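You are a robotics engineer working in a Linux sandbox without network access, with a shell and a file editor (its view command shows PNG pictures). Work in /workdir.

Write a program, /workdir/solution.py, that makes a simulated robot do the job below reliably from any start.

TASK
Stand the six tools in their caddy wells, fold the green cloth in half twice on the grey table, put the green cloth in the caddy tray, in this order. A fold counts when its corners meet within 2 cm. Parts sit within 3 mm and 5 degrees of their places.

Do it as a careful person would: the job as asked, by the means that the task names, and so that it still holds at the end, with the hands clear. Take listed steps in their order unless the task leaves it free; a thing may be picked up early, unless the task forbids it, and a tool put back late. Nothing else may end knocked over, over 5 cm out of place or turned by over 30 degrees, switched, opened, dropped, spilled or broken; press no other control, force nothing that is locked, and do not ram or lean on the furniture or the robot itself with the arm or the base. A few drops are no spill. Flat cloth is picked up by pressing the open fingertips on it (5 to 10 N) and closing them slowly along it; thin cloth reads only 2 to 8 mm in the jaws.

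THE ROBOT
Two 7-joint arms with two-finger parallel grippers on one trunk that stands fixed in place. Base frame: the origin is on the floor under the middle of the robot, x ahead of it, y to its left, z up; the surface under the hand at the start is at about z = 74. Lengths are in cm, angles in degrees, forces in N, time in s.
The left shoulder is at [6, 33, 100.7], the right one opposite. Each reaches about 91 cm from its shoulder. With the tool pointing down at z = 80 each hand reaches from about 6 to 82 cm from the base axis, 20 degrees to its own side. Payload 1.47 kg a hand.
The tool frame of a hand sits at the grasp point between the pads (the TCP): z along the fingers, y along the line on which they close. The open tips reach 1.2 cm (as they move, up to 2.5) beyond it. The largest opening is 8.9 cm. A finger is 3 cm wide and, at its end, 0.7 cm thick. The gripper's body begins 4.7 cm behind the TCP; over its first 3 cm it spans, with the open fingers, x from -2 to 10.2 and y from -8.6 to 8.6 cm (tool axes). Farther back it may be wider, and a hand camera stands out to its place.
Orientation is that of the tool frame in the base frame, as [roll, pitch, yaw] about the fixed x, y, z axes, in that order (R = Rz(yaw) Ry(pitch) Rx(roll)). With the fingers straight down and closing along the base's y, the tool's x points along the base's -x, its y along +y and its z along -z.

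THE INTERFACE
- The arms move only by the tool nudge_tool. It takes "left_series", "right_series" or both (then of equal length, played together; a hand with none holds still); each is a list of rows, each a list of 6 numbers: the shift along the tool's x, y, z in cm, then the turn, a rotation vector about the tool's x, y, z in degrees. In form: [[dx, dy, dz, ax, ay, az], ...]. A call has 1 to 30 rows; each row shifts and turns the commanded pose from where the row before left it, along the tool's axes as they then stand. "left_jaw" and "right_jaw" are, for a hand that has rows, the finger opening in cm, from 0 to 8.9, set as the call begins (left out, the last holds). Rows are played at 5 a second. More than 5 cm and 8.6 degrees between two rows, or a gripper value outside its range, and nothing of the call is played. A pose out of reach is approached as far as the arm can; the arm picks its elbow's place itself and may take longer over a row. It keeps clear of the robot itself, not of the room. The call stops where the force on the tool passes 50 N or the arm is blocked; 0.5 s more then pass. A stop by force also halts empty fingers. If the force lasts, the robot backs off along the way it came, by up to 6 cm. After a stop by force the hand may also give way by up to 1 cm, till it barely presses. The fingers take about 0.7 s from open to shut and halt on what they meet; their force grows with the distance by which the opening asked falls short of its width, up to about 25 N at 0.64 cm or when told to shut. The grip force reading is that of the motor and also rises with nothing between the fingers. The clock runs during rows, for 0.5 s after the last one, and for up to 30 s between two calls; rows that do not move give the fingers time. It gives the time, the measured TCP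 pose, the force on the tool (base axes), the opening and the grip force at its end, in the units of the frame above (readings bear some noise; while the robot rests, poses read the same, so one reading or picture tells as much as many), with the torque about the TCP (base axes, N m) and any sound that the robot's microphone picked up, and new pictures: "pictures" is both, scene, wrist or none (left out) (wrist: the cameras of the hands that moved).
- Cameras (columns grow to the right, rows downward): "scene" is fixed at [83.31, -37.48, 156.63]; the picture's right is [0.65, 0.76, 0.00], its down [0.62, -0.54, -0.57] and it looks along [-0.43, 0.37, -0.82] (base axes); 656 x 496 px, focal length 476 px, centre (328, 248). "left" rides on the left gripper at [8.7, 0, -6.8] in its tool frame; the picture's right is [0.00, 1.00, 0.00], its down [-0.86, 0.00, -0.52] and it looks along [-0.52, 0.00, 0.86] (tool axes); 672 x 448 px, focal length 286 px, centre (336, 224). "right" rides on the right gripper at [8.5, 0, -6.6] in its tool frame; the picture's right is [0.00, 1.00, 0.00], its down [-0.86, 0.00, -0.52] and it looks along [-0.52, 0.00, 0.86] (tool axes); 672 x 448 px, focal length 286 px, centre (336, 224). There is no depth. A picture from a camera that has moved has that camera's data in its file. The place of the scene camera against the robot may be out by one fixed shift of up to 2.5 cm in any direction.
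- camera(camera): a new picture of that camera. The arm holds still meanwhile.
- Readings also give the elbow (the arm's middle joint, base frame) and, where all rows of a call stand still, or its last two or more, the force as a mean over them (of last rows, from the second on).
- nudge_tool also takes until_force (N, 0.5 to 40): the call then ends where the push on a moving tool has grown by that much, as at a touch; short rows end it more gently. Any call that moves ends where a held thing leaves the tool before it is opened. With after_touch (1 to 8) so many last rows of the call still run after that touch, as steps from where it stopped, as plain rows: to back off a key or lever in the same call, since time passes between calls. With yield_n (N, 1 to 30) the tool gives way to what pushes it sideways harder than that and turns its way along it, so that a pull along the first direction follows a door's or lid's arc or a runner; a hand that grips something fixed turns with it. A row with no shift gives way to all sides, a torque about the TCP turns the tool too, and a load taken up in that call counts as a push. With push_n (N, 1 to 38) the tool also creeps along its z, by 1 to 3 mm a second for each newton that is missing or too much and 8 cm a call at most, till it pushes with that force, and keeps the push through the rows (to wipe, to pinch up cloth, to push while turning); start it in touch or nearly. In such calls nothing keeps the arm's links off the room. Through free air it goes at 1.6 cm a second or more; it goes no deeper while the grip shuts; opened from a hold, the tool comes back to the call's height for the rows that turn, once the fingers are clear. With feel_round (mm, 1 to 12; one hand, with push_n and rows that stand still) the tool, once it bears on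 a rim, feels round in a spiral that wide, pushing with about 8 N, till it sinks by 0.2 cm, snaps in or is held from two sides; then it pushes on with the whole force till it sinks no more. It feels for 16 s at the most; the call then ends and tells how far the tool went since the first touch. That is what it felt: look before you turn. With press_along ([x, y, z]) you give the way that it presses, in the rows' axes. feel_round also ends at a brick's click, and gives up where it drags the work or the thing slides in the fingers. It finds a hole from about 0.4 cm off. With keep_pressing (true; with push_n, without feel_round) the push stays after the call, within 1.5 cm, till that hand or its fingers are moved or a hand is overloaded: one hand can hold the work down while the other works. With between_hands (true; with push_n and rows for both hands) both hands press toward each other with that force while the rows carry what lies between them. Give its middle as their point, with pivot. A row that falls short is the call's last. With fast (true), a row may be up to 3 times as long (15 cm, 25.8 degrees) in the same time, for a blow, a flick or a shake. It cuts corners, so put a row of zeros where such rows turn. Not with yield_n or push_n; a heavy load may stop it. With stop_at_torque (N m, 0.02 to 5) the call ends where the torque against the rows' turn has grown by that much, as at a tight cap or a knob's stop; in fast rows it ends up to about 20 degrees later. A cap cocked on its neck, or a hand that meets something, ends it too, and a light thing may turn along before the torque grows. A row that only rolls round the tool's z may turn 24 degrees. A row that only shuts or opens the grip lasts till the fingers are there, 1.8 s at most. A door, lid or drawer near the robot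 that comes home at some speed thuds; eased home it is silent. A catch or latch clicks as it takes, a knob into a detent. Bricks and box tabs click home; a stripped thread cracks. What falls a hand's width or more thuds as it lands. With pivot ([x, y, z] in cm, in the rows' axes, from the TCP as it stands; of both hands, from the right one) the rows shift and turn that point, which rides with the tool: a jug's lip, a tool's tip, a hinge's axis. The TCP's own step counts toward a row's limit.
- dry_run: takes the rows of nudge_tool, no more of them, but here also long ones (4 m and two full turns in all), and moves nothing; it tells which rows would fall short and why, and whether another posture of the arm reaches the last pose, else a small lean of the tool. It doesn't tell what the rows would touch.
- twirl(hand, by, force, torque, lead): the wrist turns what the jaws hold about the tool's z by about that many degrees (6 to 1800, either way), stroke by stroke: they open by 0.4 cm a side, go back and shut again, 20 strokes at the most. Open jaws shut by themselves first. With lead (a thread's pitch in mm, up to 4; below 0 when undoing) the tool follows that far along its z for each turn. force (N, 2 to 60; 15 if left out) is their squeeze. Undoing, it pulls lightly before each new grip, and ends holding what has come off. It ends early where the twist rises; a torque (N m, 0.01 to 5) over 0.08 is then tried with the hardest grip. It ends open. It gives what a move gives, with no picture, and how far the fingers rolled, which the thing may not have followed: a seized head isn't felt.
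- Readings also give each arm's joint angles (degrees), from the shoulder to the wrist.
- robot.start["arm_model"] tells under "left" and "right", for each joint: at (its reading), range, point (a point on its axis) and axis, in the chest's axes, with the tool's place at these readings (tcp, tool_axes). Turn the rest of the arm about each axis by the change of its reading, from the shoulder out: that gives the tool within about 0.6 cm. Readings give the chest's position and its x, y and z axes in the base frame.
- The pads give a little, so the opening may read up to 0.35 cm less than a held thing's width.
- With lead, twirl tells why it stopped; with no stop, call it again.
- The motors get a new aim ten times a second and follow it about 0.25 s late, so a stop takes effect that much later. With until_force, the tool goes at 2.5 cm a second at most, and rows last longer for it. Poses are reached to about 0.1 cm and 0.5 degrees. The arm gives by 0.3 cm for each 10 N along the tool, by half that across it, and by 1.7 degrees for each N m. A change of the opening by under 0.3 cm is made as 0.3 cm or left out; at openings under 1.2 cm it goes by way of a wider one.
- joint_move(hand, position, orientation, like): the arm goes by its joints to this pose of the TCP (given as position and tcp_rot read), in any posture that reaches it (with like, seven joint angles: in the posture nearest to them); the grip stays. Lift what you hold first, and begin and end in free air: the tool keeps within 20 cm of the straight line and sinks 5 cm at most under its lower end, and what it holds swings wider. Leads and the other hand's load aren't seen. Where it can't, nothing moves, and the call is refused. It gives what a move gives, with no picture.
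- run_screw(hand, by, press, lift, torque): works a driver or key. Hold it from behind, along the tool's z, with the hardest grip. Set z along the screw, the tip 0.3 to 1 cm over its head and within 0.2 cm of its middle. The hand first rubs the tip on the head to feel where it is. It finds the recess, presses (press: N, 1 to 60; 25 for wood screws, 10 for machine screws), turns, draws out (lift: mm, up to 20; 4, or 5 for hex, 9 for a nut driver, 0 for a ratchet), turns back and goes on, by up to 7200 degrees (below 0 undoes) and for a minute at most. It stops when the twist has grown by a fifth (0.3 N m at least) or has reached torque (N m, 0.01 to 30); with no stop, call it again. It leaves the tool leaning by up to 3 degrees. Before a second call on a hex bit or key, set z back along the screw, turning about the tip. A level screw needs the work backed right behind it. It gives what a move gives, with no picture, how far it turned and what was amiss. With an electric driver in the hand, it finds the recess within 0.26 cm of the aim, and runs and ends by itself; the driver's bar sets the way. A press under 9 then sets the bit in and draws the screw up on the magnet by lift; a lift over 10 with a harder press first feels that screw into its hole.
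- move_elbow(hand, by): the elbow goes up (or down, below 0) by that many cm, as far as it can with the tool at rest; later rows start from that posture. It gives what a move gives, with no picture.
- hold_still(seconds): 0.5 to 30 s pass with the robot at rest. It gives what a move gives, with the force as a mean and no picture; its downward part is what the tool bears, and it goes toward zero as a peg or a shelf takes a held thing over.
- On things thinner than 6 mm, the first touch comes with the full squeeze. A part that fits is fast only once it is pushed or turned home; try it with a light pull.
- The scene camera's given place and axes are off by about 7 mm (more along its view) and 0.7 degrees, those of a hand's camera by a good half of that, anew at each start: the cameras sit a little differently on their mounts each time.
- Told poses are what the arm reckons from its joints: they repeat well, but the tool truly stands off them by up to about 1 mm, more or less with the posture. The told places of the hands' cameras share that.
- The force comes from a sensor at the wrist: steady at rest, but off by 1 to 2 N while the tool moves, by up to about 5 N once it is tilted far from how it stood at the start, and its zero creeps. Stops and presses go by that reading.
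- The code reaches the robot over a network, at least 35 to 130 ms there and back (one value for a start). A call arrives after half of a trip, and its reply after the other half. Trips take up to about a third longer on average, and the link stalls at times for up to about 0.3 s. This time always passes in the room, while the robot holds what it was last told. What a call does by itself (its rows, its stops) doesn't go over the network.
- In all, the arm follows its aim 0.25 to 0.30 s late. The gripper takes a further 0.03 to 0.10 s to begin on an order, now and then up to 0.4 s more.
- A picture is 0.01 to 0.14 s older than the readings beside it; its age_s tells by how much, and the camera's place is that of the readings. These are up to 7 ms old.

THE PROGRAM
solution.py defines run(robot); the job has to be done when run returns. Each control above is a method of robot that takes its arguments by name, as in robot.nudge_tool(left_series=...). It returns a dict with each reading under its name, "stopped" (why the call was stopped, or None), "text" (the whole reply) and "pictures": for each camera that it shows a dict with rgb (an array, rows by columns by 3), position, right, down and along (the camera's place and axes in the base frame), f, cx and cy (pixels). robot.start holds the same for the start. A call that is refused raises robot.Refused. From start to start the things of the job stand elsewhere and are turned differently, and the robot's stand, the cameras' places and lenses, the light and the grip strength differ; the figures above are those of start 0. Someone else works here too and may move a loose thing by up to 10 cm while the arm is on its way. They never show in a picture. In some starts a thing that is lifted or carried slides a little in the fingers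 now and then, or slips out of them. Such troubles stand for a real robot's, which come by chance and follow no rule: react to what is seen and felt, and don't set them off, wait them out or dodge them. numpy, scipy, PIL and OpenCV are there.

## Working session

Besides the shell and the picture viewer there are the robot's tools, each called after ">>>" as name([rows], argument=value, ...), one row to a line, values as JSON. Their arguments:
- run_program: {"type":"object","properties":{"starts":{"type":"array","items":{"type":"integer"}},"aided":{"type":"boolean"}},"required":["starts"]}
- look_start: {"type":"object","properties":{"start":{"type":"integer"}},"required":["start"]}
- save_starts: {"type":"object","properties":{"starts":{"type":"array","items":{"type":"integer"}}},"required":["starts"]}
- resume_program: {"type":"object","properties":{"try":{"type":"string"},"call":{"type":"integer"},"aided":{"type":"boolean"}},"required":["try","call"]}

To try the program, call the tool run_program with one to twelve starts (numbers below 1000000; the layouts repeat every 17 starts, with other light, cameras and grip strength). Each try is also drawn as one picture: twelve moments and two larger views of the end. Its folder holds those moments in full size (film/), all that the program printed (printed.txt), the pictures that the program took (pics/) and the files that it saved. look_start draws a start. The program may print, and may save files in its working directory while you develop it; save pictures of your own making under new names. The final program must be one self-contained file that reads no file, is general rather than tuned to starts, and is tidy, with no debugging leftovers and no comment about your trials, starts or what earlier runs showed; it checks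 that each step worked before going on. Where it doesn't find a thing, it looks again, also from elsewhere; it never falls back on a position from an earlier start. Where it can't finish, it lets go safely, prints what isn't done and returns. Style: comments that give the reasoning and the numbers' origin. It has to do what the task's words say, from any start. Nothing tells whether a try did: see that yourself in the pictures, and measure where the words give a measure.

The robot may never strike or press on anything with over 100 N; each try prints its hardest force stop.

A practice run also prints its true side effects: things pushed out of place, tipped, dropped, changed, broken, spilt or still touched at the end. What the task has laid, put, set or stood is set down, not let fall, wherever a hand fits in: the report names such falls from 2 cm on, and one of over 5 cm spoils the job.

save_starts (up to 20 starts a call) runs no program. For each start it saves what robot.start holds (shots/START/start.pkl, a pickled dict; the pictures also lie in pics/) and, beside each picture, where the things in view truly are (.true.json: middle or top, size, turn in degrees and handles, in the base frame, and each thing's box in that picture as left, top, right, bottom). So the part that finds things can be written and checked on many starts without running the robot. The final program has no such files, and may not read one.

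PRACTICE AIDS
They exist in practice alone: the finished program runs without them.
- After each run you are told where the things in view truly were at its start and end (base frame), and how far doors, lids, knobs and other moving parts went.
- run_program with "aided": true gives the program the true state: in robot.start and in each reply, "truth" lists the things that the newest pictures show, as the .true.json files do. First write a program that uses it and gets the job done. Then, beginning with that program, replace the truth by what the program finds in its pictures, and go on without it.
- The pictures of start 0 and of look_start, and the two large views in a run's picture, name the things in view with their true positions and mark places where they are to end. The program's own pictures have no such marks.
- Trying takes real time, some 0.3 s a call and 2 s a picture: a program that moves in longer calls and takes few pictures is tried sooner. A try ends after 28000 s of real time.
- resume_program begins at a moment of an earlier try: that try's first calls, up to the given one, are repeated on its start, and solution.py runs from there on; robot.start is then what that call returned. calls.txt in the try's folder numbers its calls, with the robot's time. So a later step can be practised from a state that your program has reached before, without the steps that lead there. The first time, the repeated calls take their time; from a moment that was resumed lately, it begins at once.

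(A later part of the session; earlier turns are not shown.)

```bash
cd /workdir && cat src/cloth_see.py && cat dev/e4.py && cat dev/e3.py
```

```text
# ---------------------------------------------------------------------------
# Seeing the cloth
# ---------------------------------------------------------------------------

CLOTH = 31.2   # the side of the square cloth, measured lying flat
SPACING = 0.1  # cm between the points of an outline


def greenness(view):
    """About 0.33 on the cloth, 0.17 where it shines, and near 0 on grey and on teal."""
    r, g, b = cv2.split(cv2.GaussianBlur(view.rgb, (0, 0), 0.8))
    return (g - np.maximum(r, b)) / (g + 0.12)


def fit_line(points):
    middle = points.mean(axis=0)
    direction = np.linalg.svd(points - middle, full_matrices=False)[2][0]
    return middle, direction * np.sign(direction @ (points[-1] - points[0]))


def crossing(a, u, b, v):
    return a + u * ((b - a) @ across(v)) / (u @ across(v))


class Corner:
    """A jutting point of the cloth's outline, with the two edges that run from it."""

    def __init__(self, outline, index):
        steps = np.arange(int(36 / SPACING))
        count = len(outline.points)
        lines, self.lengths, wobble = [], [], 0.0
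        for way in (1, -1):
            arm = outline.points[(index + way * steps) % count]
            seen = outline.seen[(index + way * steps) % count]
            middle, direction = fit_line(arm[4:26])
            wobble = max(wobble, np.std((arm[4:26] - middle) @ across(direction)))
            lines.append((middle, direction))
            self.lengths.append(self._straight_length(arm, seen))
        self.edges = [direction for _, direction in lines]
        self.angle = np.degrees(np.arccos(np.clip(self.edges[0] @ self.edges[1], -1, 1)))
        self.inward = unit(self.edges[0] + self.edges[1])
        self.index, self.point = index, outline.points[index]
        meeting = crossing(*lines[0], *lines[1]) if 25 < self.angle < 150 else self.point
        blunt = dist(meeting, self.point)
        if blunt < 0.5:
            self.point = meeting
        # A corner of the cloth itself that lies flat is square, sharp and straight-edged;
        # what a fold makes of the outline seldom is all three. Under 1 is a sure one.
        self.doubt = np.linalg.norm([(self.angle - 90) / 9, blunt / 0.55, wobble / 0.06])

    @staticmethod
    def _straight_length(arm, seen):
        """How far the outline runs on without a bend."""
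        end = 10
        while end + 5 < len(arm) and seen[end:end + 5].all():
            chord = arm[end + 5] - arm[3]
            if np.abs((arm[3:end + 5] - arm[3]) @ across(unit(chord))).max() > 0.12 + 0.028 * np.linalg.norm(chord):
                break
            end += 5
        return dist(arm[end], arm[0])


class Box:
    """A rectangle round an outline's points, leaving out the few that jut most. Its length lies along `way`."""

    def __init__(self, points, way):
        self.way, self.axes = way, np.array([way, across(way)])
        low, high = np.percentile(points @ self.axes.T, (7, 93), axis=0)
        self.middle, self.size = (low + high) / 2 @ self.axes, high - low
        self.length, self.width = self.size
        self.points = (points - self.middle) @ self.axes.T
        self.off = np.abs((np.abs(self.points) - self.size / 2).max(axis=1))
        self.misfit = self.off.max()

    def to_base(self, local):
        return self.middle + np.asarray(local, float) @ self.axes

    def edge(self, axis, end, round_about, within, at=None):
        """Where the outline truly crosses that axis at one end (1 or -1), by a line through a stretch of it."""
        out, along = self.points[:, axis], self.points[:, 1 - axis]
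        stretch = (end * out > 0) & (np.abs(along - round_about) < within)
        return np.polyval(np.polyfit(along[stretch], out[stretch], 1), round_about if at is None else at)


class Outline:
    """The edge of the largest green patch in a view, as it lies on the level z."""

    def __init__(self, view, z):
        self.view, self.z = view, z
        self.green = greenness(view)
        fine = cv2.resize(self.green, None, fx=3, fy=3, interpolation=cv2.INTER_LINEAR) > 0.14
        contours = cv2.findContours(fine.astype(np.uint8), cv2.RETR_EXTERNAL, cv2.CHAIN_APPROX_NONE)[0]
        self.area, self.corners, self.whole = 0.0, [], False
        if not contours or max(map(cv2.contourArea, contours)) < 9 * 300:
            return
        points = view.on_plane((max(contours, key=cv2.contourArea)[:, 0] - 1) / 3, z)
        points = ndimage.gaussian_filter1d(points, 2.0, axis=0, mode="wrap")
        run = np.r_[0, np.cumsum(np.linalg.norm(np.diff(points, axis=0), axis=1))]
        self.points = np.column_stack([np.interp(np.arange(0, run[-1], SPACING), run, c) for c in points.T])
        x, y = self.points.T
        self.area = (x @ np.roll(y, -1) - y @ np.roll(x, -1)) / 2
        if self.area < 0:
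            self.points, self.area = self.points[::-1], -self.area
        self.middle = (self.points.min(axis=0) + self.points.max(axis=0)) / 2

        # The edge isn't the cloth's own at the picture's border or beside the black fingers.
        pixels = view.pixels(on_level(self.points, z))
        black = (cv2.blur(view.rgb.max(axis=2), (3, 3)) < 0.3) & (self.green < 0.1)
        black = cv2.morphologyEx(black.astype(np.uint8), cv2.MORPH_OPEN, np.ones((5, 5)))
        self.seen = view.inside(pixels) & (sample(cv2.dilate(black, np.ones((9, 9))), pixels) == 0)
        self.whole = self.seen.mean() > 0.99

        ahead = np.roll(self.points, -12, axis=0) - self.points
        behind = self.points - np.roll(self.points, 12, axis=0)
        bend = wrap(heading(ahead.T) - heading(behind.T))
        clear = ndimage.minimum_filter1d(self.seen, 31, mode="wrap")
        peaks = (bend == ndimage.maximum_filter1d(bend, 21, mode="wrap")) & (bend > 35) & clear
        self.corners = [Corner(self, i) for i in np.flatnonzero(peaks)]

    def covers(self, points):
        """For each point on the table, whether the cloth lies there."""
        return sample(self.green, self.view.pixels(on_level(points, self.z))) > 0.14

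    def agreement(self, other, point):
        """The share of the spots round the point, as far as the other outline's view shows them, on which both agree."""
        spots = point + np.array(list(itertools.product(np.arange(-4, 4.1, 0.5), repeat=2)))
        pixels = other.view.pixels(on_level(spots, self.z))
        spots = spots[other.view.inside(pixels) & (sample(other.view.clear, pixels) > 0.5)]
        return np.mean(self.covers(spots) == other.covers(spots))

    def bulge(self, a, b):
        """How far the edge between two corners strays from the straight line, the shorter way round."""
        steps = np.arange(len(self.points))
        first, last = sorted((a.index, b.index))
        between = (steps >= first) & (steps <= last)
        points = self.points[between if between.mean() < 0.5 else ~between]
        return np.abs((points - a.point) @ across(unit(b.point - a.point))).max(initial=0.0)

    def box(self, way):
        """The rectangle that fits the edge best, with its first axis about along `way`."""
        boxes = [Box(self.points, towards(heading(way) + turn)) for turn in np.arange(-44, 45, 4)]
        rough = min(boxes, key=lambda box: box.off.mean()).way
        boxes = [Box(self.points, towards(heading(rough) + turn)) for turn in np.arange(-3, 3.1, 0.5)]
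        return min(boxes, key=lambda box: box.off.mean())
def scene(c, label):
    c.arms.stay(['right'], 1, pictures='both')
    log('**', label, DEV_corners(c).tolist(), c.arms.robot.n)
def run(robot):
    place, c = resumed(robot)
    c.where = np.array([42., -36.])
    arms = place.arms
    for variant, end in VARIANT:
        o = c.look(); box = o.box(RIGHT)
        log('== %s' % variant, round(o.area), box.size, '%.1f' % box.misfit, *DEV_square(c, box.middle, box.way), arms.robot.n)
        if variant == 'end': return
        out = end * across(box.way)
        poses = {}
        for hand, side in zip(HANDS, (-1, 1)):
            u = side * (box.length / 2 - 4.2)
            e = box.to_base((u, box.edge(1, end, u, 2)))
            pt, closing = (e - 0.8 * out, heading(box.way)) if variant == 'd' else (e - 1.6 * out, heading(out))
            poses[hand] = c.pinch_pose(hand, pt, closing, 3.2, box.to_base((-u, end * box.width / 2)))[1]
        place.go(**{h: [in_reach(h, p, 1) for p in place.way_to(h, at_height(poses[h], TABLE + 3))] for h in poses}, jaw=3.2)
        arms.move(**{h: at_height(p, p[2] - 0.5) for h, p in poses.items()}, step=0.45, until_force=3)
        arms.stay(poses, 2, push_n=6)
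        if variant == 'd':
            arms.move(**{h: arms.pose(h) + np.r_[-s * 1.2 * box.way, 0, 0, 0, 0] for h, s in zip(HANDS, (-1, 1))}, step=0.6, push_n=6)
        arms.stay(poses, 1, jaw=0, push_n=6); c.held = set(HANDS)
        scene(c, 'pinched %s %s' % (arms.gap('left'), arms.gap('right')))
        way = end
        hang = 29.5
        first = c.start + (hang + 4) * (way < 0)
        yaws = c.lift_side_by_side(c.start + (4 if way > 0 else 22), TABLE + 35, spare=0.5)
        wide = arms.pose("right"); wide[1] = c.line - 44
        arms.move(right=wide, step=0.5, until_force=1.5)
        apart = dist(arms.pose("left")[:3], arms.pose("right")[:3]) - 0.7
        scene(c, 'hang %.1f' % apart)
        path = [(0, hang + 2), (3, hang - 1), (hang / 2 + 4, hang / 2 - 1), (hang + 1.5, 1.6), (hang + 4, 0.7)]
        ways = {hand: [in_reach(hand, pose((first + way * on, y), TABLE + z, yaw)) for on, z in path]
                for hand, y, yaw in zip(HANDS, (c.line - 2, c.line - 2 - apart), yaws)}
        c.carry(**{hand: ps[0] for hand, ps in ways.items()}, step=3, rest=2)
        c.carry(**{hand: ps[1:] for hand, ps in ways.items()}, step=2.5)
        scene(c, 'laid')
        arms.move(**{h: at_height(arms.pose(h), TABLE - .5) for h in HANDS}, step=0.45, until_force=1.5)
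        arms.stay(HANDS, 1, push_n=3)
        arms.stay(HANDS, 1, jaw=3.2, push_n=3); c.held = set()
        arms.move(**{h: arms.pose(h) + np.r_[way * 1.0, -s * 2.5, 0, 0, 0, 0] for h, s in zip(HANDS, (-1, 1))}, step=0.6, push_n=2)
        arms.move(**{h: in_reach(h, at_height(arms.pose(h), TABLE + 5), 1) for h in HANDS}, step=1.5)
        c.where = np.array([first + way * (hang / 2 + 4), c.line - 12])
def lay(c, xy, way, yaw, hang, g, push, lean=0):
    path = ((-hang-8, hang+3, 0), (-hang-6, hang, 0), (-hang+1, hang-3, 0), (0.7, 3.2, lean), (0, 1.2, lean))
    ps = [pose(xy + on * way, TABLE + z, yaw, -l * way) for on, z, l in path]
    c.carry(right=ps[0], step=3, rest=2); snap(c, 'hang')
    if meet(c) > 6: raise GiveUp()
    c.carry(right=ps[1:], step=2)
    arms = c.arms
    arms.move(right=at_height(ps[-1], TABLE - .5), step=0.45, until_force=2)
    arms.stay(['right'], 1, push_n=push)
    arms.stay(['right'], 1, jaw=g, push_n=push); c.held = set()
    arms.move(right=at_height(arms.pose('right'), TABLE + 5), step=1.5)
def meet(c):
    k = DEV_corners(c); return np.linalg.norm(k[:, None] - k, axis=2).max()
def pinned(c, edge, way, yaw, depth, g, lean, push):
    arms = c.arms
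    p = pose(edge + (g / 2 - depth) * way, TABLE, yaw, -lean * way)
    c.place.go(right=c.place.way_to('right', at_height(p, TABLE + 4)), jaw=g)
    arms.move(right=at_height(p, TABLE - .5), step=0.45, until_force=3)
    arms.stay(['right'], 2, push_n=push)
    n = int(np.ceil((g - 2) / 1.3))
    for k in np.r_[np.linspace(g, 2, n + 1)[1:], 0]:
        shift = arms.tool_axes('right').T @ on_level(-(g - max(k, .8)) / 2 * way, 0.)
        g = k
        arms.call('nudge_tool', right_series=[[float(shift[0]), float(shift[1]), 0., 0., 0., 0.]], right_jaw=float(g), push_n=push)
def plain(c, edge, way, yaw, depth, g, lean, push):
    arms = c.arms
    p = pose(edge + (g / 2 - depth) * way, TABLE, yaw, -lean * way)
    c.place.go(right=c.place.way_to('right', at_height(p, TABLE + 4)), jaw=g)
    arms.move(right=at_height(p, TABLE - .5), step=0.45, until_force=3)
    arms.stay(['right'], 2, push_n=push)
    arms.stay(['right'], 1, jaw=0, push_n=push)
def run(robot):
    place, c = resumed(robot)
    c.folds = 2; c.where = np.array([42., -42.])
    arms = place.arms
    o = c.look(); box = o.box(RIGHT)
    for f, a in [VARIANT] * 2:
        log('==', f.__name__, a, DEV_meet(c), box.size, '%.1f' % box.misfit, DEV_corners(c).tolist(), arms.robot.n)
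        if meet(c) > 4: return
        way = box.way; edge = box.to_base((box.length / 2 - .3, 0))
        yaw = c.pinch_pose('right', edge, heading(way), 4)[1][3]
        f(c, edge, way, yaw, *a); c.held = {'right'}
        snap(c, 'pinched %.2f' % arms.gap('right'))
        try:
            c.carry(right=[at_height(arms.pose('right'), TABLE + 3), pose(edge - 8 * way, TABLE + 18, yaw)], step=2)
            lay(c, edge - 2 * way, way, yaw, 13.0, a[1], a[3])
        except (Setback, GiveUp) as s:
            return
        o = c.look(); box = o.box(RIGHT)
    log('== end', DEV_meet(c), box.size, '%.1f' % box.misfit, DEV_corners(c).tolist(), arms.robot.n)
```

```bash
cd /workdir && cat src/tool_do.py && cat src/tool_see.py
```

```text
# ---------------------------------------------------------------------------
# Standing the tools in their wells
# ---------------------------------------------------------------------------

class ToolWork:
    def __init__(self, place):
        self.place, self.arms, self.tools = place, place.arms, place.tools
        self.hand = "left"

    def others(self, tool):
        return [other for other in self.tools if other is not tool and other.foot is not None]

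    def obstacles(self, tool):
        return np.vstack([np.zeros((0, 4))] + [other.balls() for other in self.others(tool)])

    def in_well(self, tool):
        return tool.foot is not None and tool.standing() and dist(tool.foot[:2], self.place.caddy.well(tool.well)) < 0.5

    def take_hand(self, *points):
        """Work with the hand whose arm is about half stretched (48 cm) at the points; keep it if in doubt."""
        def strain(hand):
            return max(abs(dist(xy[:2], SHOULDER[hand][:2]) - 48) for xy in points)

        if strain(self.hand) > max(17, strain(OTHER[self.hand])):
            self.hand = OTHER[self.hand]
        self.place.park(OTHER[self.hand])
        return self.hand

    def look_down(self, xy):
        """Two views of a place, 16 cm apart, so that what one tool hides in one shows in the other."""
        hand = self.take_hand(xy)
        yaw = free_yaw(hand, xy, self.place.caddy.yaw + 90 * round((self.arms.pose(hand)[3] - self.place.caddy.yaw) / 90))[0]
        arm = heading(xy - SHOULDER[hand][:2])
        yaw = arm + SIDE[hand] * np.clip(SIDE[hand] * (yaw - arm), 60, 300)
        return [self.place.look(hand, aimed(on_level(xy + aside * towards(yaw + 90), RIM), 100, yaw, off=20))
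                for aside in (-8, 8)]

    def survey(self):
        """Bring the places of the caddy and of all tools up to date."""
        place = self.place
        views = self.look_down(place.caddy.middle)
        caddy = place.follow_caddy(self.hand, views)
        if caddy is None:
            place.find_caddy()
            views = self.look_down(place.caddy.middle)
            caddy = place.follow_caddy(self.hand, views)
        if caddy is None:
            raise Setback("I lost sight of the caddy")
        for tool in self.tools:
            if tool.foot is not None and place.caddy.outside(tool.foot[:2]) < 0:
                tool.foot = on_level(caddy.to_base(place.caddy.to_own(tool.foot[:2])), tool.foot[2])
        place.caddy = caddy
        for tool in self.tools:
            self.locate(tool, views, 12)
        for side in ((0, -20), (16, -4), (-16, -4), (0, 20)):
            missing = [tool for tool in self.tools if tool.foot is None]
            if missing:
                views = self.look_down(caddy.to_base(side))
                for tool in missing:
                    self.locate(tool, views, 30)

    def locate(self, tool, views, reach):
        """Look for the tool where it was and, if it isn't there, all over the views."""
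        caddy, match = self.place.caddy, Match(tool, views, self.others(tool))
        fit = (0.0, None, UP)
        if self.in_well(tool) and match.likeness(tool.foot, UP, tool.sunk) > 0.6 * tool.usual:
            return
        if tool.foot is not None and tool.standing():
            fit = match.upright(tool.foot[:2], caddy)
        log('  locate', tool.name, fit[0], fit[1], *DEV_truth(self, tool))  # DEV
        if fit[0] < tool.usual - 0.15:
            fit = max(fit, match.search(caddy, self.place.table, reach), key=lambda fit: fit[0])
            log('  search', tool.name, *fit)  # DEV
        _, tool.foot, tool.axis = fit if fit[0] > 0.7 * tool.usual else (0.0, None, UP)
        tool.sunk = caddy.sunk(tool.foot) if tool.foot is not None and tool.standing() else 0.0

    def grip_yaws(self, tool, hand, feet, opening):
        """A yaw at each of two places of the tool's foot, with room round the fingers, and as like as can be.

        The arm's own small errors cancel if the hand doesn't turn in between.
        """
        balls, yaws = self.obstacles(tool), SIDE[hand] * np.arange(-60, 400, 7.5)
        merits = []
        for foot in feet:
            arm = heading(foot[:2] - SHOULDER[hand][:2])
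            room = np.array([hand_clearance(pose(foot, foot[2] + tool.grip, yaw), opening, balls) for yaw in yaws])
            merits.append(np.minimum(room, 1.2) - 0.1 * np.maximum(np.abs(SIDE[hand] * (yaws - arm) - 180) - 130, 0)
                          - 0.0005 * np.abs(yaws - self.arms.pose(hand)[3]))
        merit = merits[0][:, None] + merits[1] - 0.008 * np.abs(yaws[:, None] - yaws)
        first, second = np.unravel_index(merit.argmax(), merit.shape)
        log('yaws', yaws[first], yaws[second], merits[0][first], merits[1][second])  # DEV
        return yaws[first], yaws[second]

    def low_way(self, tool, start, end):
        """The lowest way for the held tool between two poses that clears the other tools by 0.7 cm."""
        balls = self.obstacles(tool)
        vias = [(start[:2] + end[:2]) / 2] + [self.place.caddy.to_base((u, w)) for u in range(-8, 9, 2) for w in range(-12, 10, 3)]
        vias.sort(key=lambda via: dist(start[:2], via) + dist(via, end[:2]))
        all_known = len(self.others(tool)) == len(self.tools) - 1
        for z in RIM + tool.grip + np.arange(1.5, 10 * all_known, 2.0):
            for via in vias:
                way = np.array([at_height(start, z), pose(via, z, (start[3] + end[3]) / 2), at_height(end, z)])
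                poses = [a + t * (b - a) for a, b in zip(way, way[1:]) for t in np.linspace(0, 1, 12)]
                low = balls[balls[:, 2] > z - tool.grip - 0.7]
                if all(np.all(np.linalg.norm(low[:, :2] - p[:2], axis=1) > tool.radius + 0.9)
                       and hand_clearance(p, 2 * tool.radius, balls) > 0.5 for p in poses):
                    return list(way)
        return [at_height(p, CLEAR + tool.grip) for p in (start, end)]

    def sight_well(self, tool, hand, yaw):
        """The well's middle, seen from the same pose over it as the tool will be: the camera's errors cancel."""
        place = self.place
        view = place.look(hand, pose(place.caddy.well(tool.well), CLEAR, yaw))
        for other in self.others(tool):
            other.blot(view, view.clear)
        caddy = place.follow_caddy(hand, [view])
        if caddy is None or dist(caddy.well(tool.well), place.caddy.well(tool.well)) > 0.8:
            raise Setback("the caddy isn't where it was")
        log('  well', place.caddy.well(tool.well), caddy.well(tool.well), well_middle(view, caddy, tool.well))  # DEV
        return well_middle(view, caddy, tool.well)

    def pick(self, tool, hand, yaw, opening):
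        """Take the standing tool from above."""
        place, arms = self.place, self.arms
        # Look again from above it and from round it: it may have been moved while the hand came.
        for z in (CLEAR, tool.foot[2] + tool.grip):
            p = pose(tool.foot, z, yaw)
            if z == CLEAR:
                place.go(**{hand: place.way_to(hand, p)}, jaw=opening, rest=1, look=True)
            else:
                place.go(**{hand: [at_height(p, CLEAR - 1), p]}, step=1.5, until_force=4, rest=1, look=True)
            if dist(arms.pose(hand)[:3], p[:3]) > 0.4:
                raise Setback("the hand doesn't get to the " + tool.name)
            match = Match(tool, [place.view(hand)], self.others(tool))
            likeness, foot, _ = match.adjust(tool.foot, UP, np.eye(3)[:2], sunk=tool.sunk)
            log('  pick', z, likeness, foot, foot - tool.foot, *DEV_truth(self, tool))  # DEV
            if likeness < tool.usual * (0.75 if z == CLEAR else 0.5) or dist(foot, tool.foot) > 0.7:
                raise Setback("the " + tool.name + " isn't where it was")
            if z == CLEAR:
                tool.foot = foot
        arms.stay([hand], jaw=max(2 * tool.radius - 1.5, 0), pictures="wrist")
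        if not self.holding(tool, hand):
            raise Setback("the fingers missed the " + tool.name)

    def holding(self, tool, hand):
        """The blower's rubber gives by up to 1 cm; empty fingers shut 1.5 cm further than the tool is wide."""
        return -1.25 < self.arms.gap(hand) - 2 * tool.radius < 0.5

    def in_hand(self, tool, hand, foot, along):
        """Where the last picture shows the held tool's foot (tool axes), if it has moved along that axis only."""
        R, tips = self.arms.tool_axes(hand), self.arms.pose(hand)[:3]
        match = Match(tool, [self.place.view(hand)])
        for step in (0.6, 0.2):
            likeness, found, _ = match.adjust(tips + R @ foot, -R[:, 2], [R[:, along]], step=step)
            foot = (found - tips) @ R
        log('  in hand', likeness, foot - (0, 0, tool.grip), 'tips', tips, *DEV_truth(self, tool))  # DEV
        if likeness < 0.4 or not self.holding(tool, hand):
            raise Setback("the " + tool.name + " isn't in the hand")
        return foot

    def seat(self, tool, hand, over, below):
        """Lower the tool, whose foot is `below` the fingertips, into the well under the pose `over`."""
        arms = self.arms

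        def seated():
            log('  depth', arms.pose(hand)[2] - below - FLOOR)  # DEV
            return arms.pose(hand)[2] - below < FLOOR + 0.8

        # The chamfer leads the foot in from 0.2 cm off. The light caddy would be dragged along by
        # a tool that slid on its rim, so the tool is lifted between the places that are tried.
        for shift in [np.zeros(2), *(0.25 * towards(np.array([0, 180, 60, 240, 120, 300])).T)]:
            p = pose(over[:2] + shift, RIM + below + 0.5, over[3])
            self.place.go(**{hand: [at_height(arms.pose(hand), max(arms.pose(hand)[2], p[2])), p]}, step=1)
            arms.move(**{hand: at_height(p, FLOOR + tool.grip - 0.7)}, step=0.2, until_force=3)
            if not seated():
                arms.call("nudge_tool", **{hand + "_series": [[0, 0, 0.02, 0, 0, 0]] * 10}, push_n=6, yield_n=1)
            if seated():
                return True
        return False

    def stand(self, tool):
        """Take one standing tool to its well."""
        place, arms = self.place, self.arms
        well = on_level(place.caddy.well(tool.well), FLOOR)
        hand, opening = self.take_hand(tool.foot, well), 2 * tool.radius + 1.6
        yaws = self.grip_yaws(tool, hand, (tool.foot, well), opening)
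        well[:2] = self.sight_well(tool, hand, yaws[1])
        self.pick(tool, hand, yaws[0], opening)
        foot = self.in_hand(tool, hand, np.array([0, 0, tool.grip]), along=0)
        way = self.low_way(tool, pose(tool.foot, 0, yaws[0]), pose(well, 0, yaws[1]))
        place.go(**{hand: way}, step=2, rest=1, look=True)
        below = np.clip(self.in_hand(tool, hand, foot, along=2)[2], tool.grip, tool.grip + 1.5)
        if self.seat(tool, hand, way[-1], below):
            tool.foot, tool.sunk = well, RIM - FLOOR
        else:
            # It sits askew in the fingers or the caddy has moved: stand it where it stood and begin anew.
            place.go(**{hand: [at_height(p, p[2] + below - tool.grip) for p in way[::-1]]}, step=2)
            arms.move(**{hand: at_height(way[0], tool.foot[2] + below - 1)}, step=0.3, until_force=3)
        self.let_go(hand)

    def let_go(self, hand):
        """Open just enough to clear the tool, and not its neighbours, and rise."""
        arms = self.arms
        arms.stay([hand], jaw=min(arms.gap(hand) + 2, OPEN))
        arms.move(**{hand: at_height(arms.pose(hand), max(arms.pose(hand)[2], CLEAR))}, step=2)

    def run(self):
        tries = {tool: 0 for tool in self.tools}
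        for _ in range(12):
            try:
                self.survey()
                to_do = [tool for tool in self.tools if not self.in_well(tool) and tool.foot is not None and tool.standing()]
                if not to_do:
                    break
                tool = min(to_do, key=lambda tool: tries[tool] // 3)
                tries[tool] += 1
                log('==', tool.name)  # DEV
                self.stand(tool)
            except Setback as setback:
                print('setback', str(setback)[-60:], self.arms.robot.n)  # DEV
                log('SETBACK', setback)  # DEV
                self.let_go(self.hand)
        print([tool.name for tool in self.tools if not self.in_well(tool)])


# ---------------------------------------------------------------------------
# Seeing the tools
# ---------------------------------------------------------------------------

UP = np.array([0.0, 0.0, 1.0])


class Tool:
    """A round tool, known by its colour and its profile (both measured in close views).

    `profile` lists (height, radius, whether the piece from there up has the
    tool's colour); `hue` and `spread` are in degrees; `vivid` is the colour's
    saturation; `usual` is the likeness that a clear view of it gives; `grip`
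    is how far above the foot the fingertips take it.
    """

    def __init__(self, name, well, hue, spread, vivid, usual, grip, profile):
        self.name, self.well, self.usual, self.grip = name, well, usual, grip
        self.hue, self.spread, self.vivid = hue, spread, vivid
        self.heights, self.radii, self.coloured = np.array(profile, float).T
        self.radius, self.length = self.radii.max(), self.heights[-1]
        self.foot, self.axis = None, UP
        self.sunk = 0.0  # how much of it a well hides

    def standing(self):
        return self.axis[2] > 0.9

    def balls(self, foot=None, axis=None):
        """Balls (x, y, z, radius) that fill the tool's outline: a row of rings of small ones."""
        foot, axis = (self.foot, self.axis) if foot is None else (foot, axis)
        heights = np.linspace(0.2, self.length - 0.2, int(self.length / 0.6))
        points = self.rings(foot, axis, heights, np.interp(heights, self.heights, self.radii) - 0.2, 30)
        return np.c_[points.reshape(-1, 3), np.full(points.size // 3, 0.25)]

    @staticmethod
    def rings(foot, axis, heights, radii, step):
        side = unit(np.cross(axis, (0.6, 0.8, 0.0) if abs(axis[2]) > 0.7 else UP))
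        ring = towards(np.arange(0, 360, step)).T @ np.array([side, np.cross(axis, side)])
        return foot + heights[:, None, None] * axis + radii[:, None, None] * ring

    def colour_map(self, view):
        """1 where a pixel has the tool's colour and 0 where not."""
        if self.name not in view.maps:
            hue, saturation, value = cv2.split(cv2.cvtColor(view.rgb, cv2.COLOR_RGB2HSV))
            vivid = saturation * value / (value + 0.05) / self.vivid
            vivid = np.clip(np.minimum(1.6 * vivid - 0.4, 7 - 4 * vivid), 0, 1)
            near = np.clip(3 - 2 * np.abs(wrap(hue - self.hue)) / self.spread, 0, 1)
            view.maps[self.name] = cv2.GaussianBlur(vivid * near, (0, 0), 0.8)
        return view.maps[self.name]

    def draw(self, view, foot, axis, corner, size, sunk):
        """The tool's coloured pieces as the view would show them, in a window of the picture."""
        rings = self.rings(foot, axis, np.maximum(self.heights, sunk), self.radii, 12)
        # Drawn three times as fine, with four more bits for the corners' places.
        pixels = np.clip((view.pixels(rings) - corner + 1 / 3) * 48, -1e6, 1e6).astype(np.int32)
        canvas = np.zeros((3 * size[1], 3 * size[0]), np.uint8)
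        level = (view.origin - foot) @ axis
        for k in np.argsort(-np.abs(self.heights[1:] + self.heights[:-1] - 2 * level)):
            if self.heights[k + 1] > sunk:
                hull = cv2.convexHull(pixels[k:k + 2].reshape(-1, 2))
                cv2.fillConvexPoly(canvas, hull, 255 * int(self.coloured[k]), 8, 4)
        return cv2.resize(canvas, tuple(size), interpolation=cv2.INTER_AREA).astype(np.float32) / 255

    def blot(self, view, mask):
        """Set the mask to 0 where the view shows this tool."""
        rings = self.rings(self.foot, self.axis, np.maximum(self.heights, self.sunk), self.radii + 0.15, 20)
        pixels = np.clip(view.pixels(rings), -3000, 3000).astype(np.int32)
        for k in range(len(pixels) - 1):
            cv2.fillConvexPoly(mask, cv2.convexHull(pixels[k:k + 2].reshape(-1, 2)), 0.0)


def the_tools():
    """The six tools, those of the wells' far row first: so each can be carried low to its well."""
    return [
        Tool("putty pot", 5, 41, 9, 0.7, 0.95, 2.9, [(0, 2.4, 1), (4.0, 2.4, 1), (4.0, 2.5, 1), (5.0, 2.5, 1)]),
        Tool("screen spray", 3, 165, 24, 0.45, 0.86, 4.4,
             [(0, 1.5, 0), (2.8, 1.5, 1), (6.2, 1.5, 0), (7.0, 1.5, 0), (7.6, 0.92, 1), (10.2, 0.92, 1)]),
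        Tool("air blower", 4, 219, 15, 0.62, 0.93, 4.1,
             [(0, 1.7, 1), (0.7, 2.0, 1), (4.6, 2.0, 1), (5.9, 1.6, 1), (6.8, 0.65, 0), (10.8, 0.22, 0)]),
        Tool("lens fluid bottle", 0, 21, 11, 0.55, 0.7, 2.7,
             [(0, 0.75, 1), (2.3, 0.8, 0), (3.6, 0.8, 1), (3.9, 0.8, 1), (4.3, 0.56, 0), (4.9, 0.56, 0),
              (6.1, 0.35, 0)]),
        Tool("red lens brush", 1, 2, 7, 0.56, 0.85, 3.4,
             [(0, 0.92, 1), (5.5, 1.0, 1), (5.6, 0.82, 1), (6.2, 0.82, 0), (8.2, 1.0, 0), (8.9, 0.7, 0)]),
        Tool("swab tube", 2, 344, 11, 0.38, 0.8, 4.6, [(0, 1.28, 1), (7.2, 1.28, 0), (8.2, 1.3, 0)])]


class Match:
    """One tool against its colour in some views, leaving out the fingers and the other tools."""

    def __init__(self, tool, views, others=()):
        self.tool, self.views = tool, views
        self.masks = [view.clear.copy() for view in views]
        for other in others:
            for view, mask in zip(views, self.masks):
                other.blot(view, mask)

    def likeness_near(self, foot, axis, sunk=0.0):
        """A function that tells the likeness (1 at best) for poses within about 1 cm of this one."""
        tool, windows = self.tool, []
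        ends = foot + np.outer((0, tool.length), axis)
        box = (ends[:, None] + (tool.radius + 1) * np.vstack([np.eye(3), -np.eye(3)])).reshape(-1, 3)
        for view, mask in zip(self.views, self.masks):
            corner = np.clip(view.pixels(box).min(axis=0), 0, view.size).astype(int)
            end = np.clip(view.pixels(box).max(axis=0), 0, view.size).astype(int)
            if min(end - corner) > 4:
                window = slice(corner[1], end[1]), slice(corner[0], end[0])
                windows.append((view, corner, end - corner, mask[window], (tool.colour_map(view) * mask)[window]))

        def likeness(foot, axis):
            both, either = 0.0, 20.0  # a few pixels alone are no match
            for view, corner, size, mask, colour in windows:
                drawn = tool.draw(view, foot, axis, corner, size, sunk)
                both += 2 * float((drawn * colour).sum())
                either += float((drawn * mask).sum() + colour.sum())
            return both / either
        return likeness

    def likeness(self, foot, axis, sunk=0.0):
        return self.likeness_near(foot, axis, sunk)(foot, axis)

    def adjust(self, foot, axis, shifts, turns=(), step=0.3, sunk=0.0):
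        """Shift the tool along `shifts` and turn it about `turns` till it fits best: likeness, foot, axis."""
        likeness, half = self.likeness_near(foot, axis, sunk), self.tool.length / 2
        basis = np.array([np.r_[v, 0, 0, 0] for v in shifts] + [np.r_[0, 0, 0, v] for v in turns], float)

        def moved(amounts):
            change = amounts @ basis
            turned = Rotation.from_rotvec(change[3:] / half).apply(axis)
            return foot + change[:3] + (axis - turned) * half, turned

        start = np.zeros(len(basis))
        options = {"initial_simplex": np.vstack([start, step * np.eye(len(basis))]), "xatol": 0.01, "fatol": 1e-3,
                   "maxfev": 60 * len(basis)}
        fit = minimize(lambda amounts: -likeness(*moved(amounts)), start, method="Nelder-Mead", options=options)
        return (-fit.fun, *moved(fit.x))

    def upright(self, xy, caddy, step=0.3):
        """The best fit of the tool standing near xy."""
        level = caddy.level(xy)
        return self.adjust(on_level(xy, level), UP, np.eye(3)[:2], step=step, sunk=caddy.sunk(xy))

    def lying(self, foot, axis, step=0.3):
        return self.adjust(foot, axis, np.eye(3), (UP, unit(np.cross(UP, axis))), step)

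    def spots(self, view, mask):
        """The pixels where the tool's colour stands out most from what is round it."""
        colour = self.tool.colour_map(view) * mask
        width = view.focal * self.tool.radius / (view.origin[2] - RIM)
        response = cv2.GaussianBlur(colour, (0, 0), 0.6 * width) - cv2.GaussianBlur(colour, (0, 0), 2.5 * width)
        peaks = np.argwhere((response == ndimage.maximum_filter(response, int(2 * width) + 1)) & (response > 0.05))
        return peaks[np.argsort(-response[tuple(peaks.T)])[:4], ::-1]

    def search(self, caddy, table, reach):
        """The best fit on the table within `reach` of the caddy, standing or lying."""
        tool, upright, flat = self.tool, [], []
        marks = np.arange(0.5, tool.length, 1.0)
        marks = marks[tool.coloured[np.searchsorted(tool.heights, marks) - 1] > 0]
        for view, mask in zip(self.views, self.masks):
            places = view.on_plane(4 * np.indices(view.size // 4).transpose(2, 1, 0) + 1.5, TABLE)
            region = np.float32((table.inside(places) > 1) & (caddy.outside(places) < reach))
            for pixel in self.spots(view, mask * cv2.resize(region, tuple(view.size))):
                level = caddy.level(view.on_plane(pixel, RIM))
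                upright += [(on_level(view.on_plane(pixel, level + mark), level), UP) for mark in marks]
                middle = on_level(view.on_plane(pixel, level + tool.radius), level + tool.radius)
                flat += [(middle - np.median(marks) * axis, axis)
                         for axis in on_level(towards(np.arange(0, 360, 20)).T, 0.0)]
        fits = []
        for foot, _ in sorted(upright, key=lambda guess: self.likeness(*guess))[-3:]:
            fits.append(self.upright(self.upright(foot[:2], caddy, step=0.6)[1][:2], caddy))
        if max((fit[0] for fit in fits), default=0.0) < tool.usual - 0.1:
            for foot, axis in sorted(flat, key=lambda guess: self.likeness(*guess))[-4:]:
                likeness, foot, axis = self.lying(*self.lying(foot, axis, step=1.0)[1:])
                # With three more ways to fit, a lying pose has to do a little better.
                if axis[2] < 0.9 and TABLE < foot[2] + axis[2] * tool.length / 2 < RIM + 6:
                    fits.append((likeness - 0.04, foot, axis))
        return max((fit for fit in fits if table.inside(fit[1]) > 0), key=lambda fit: fit[0], default=(0.0, None, UP))
```

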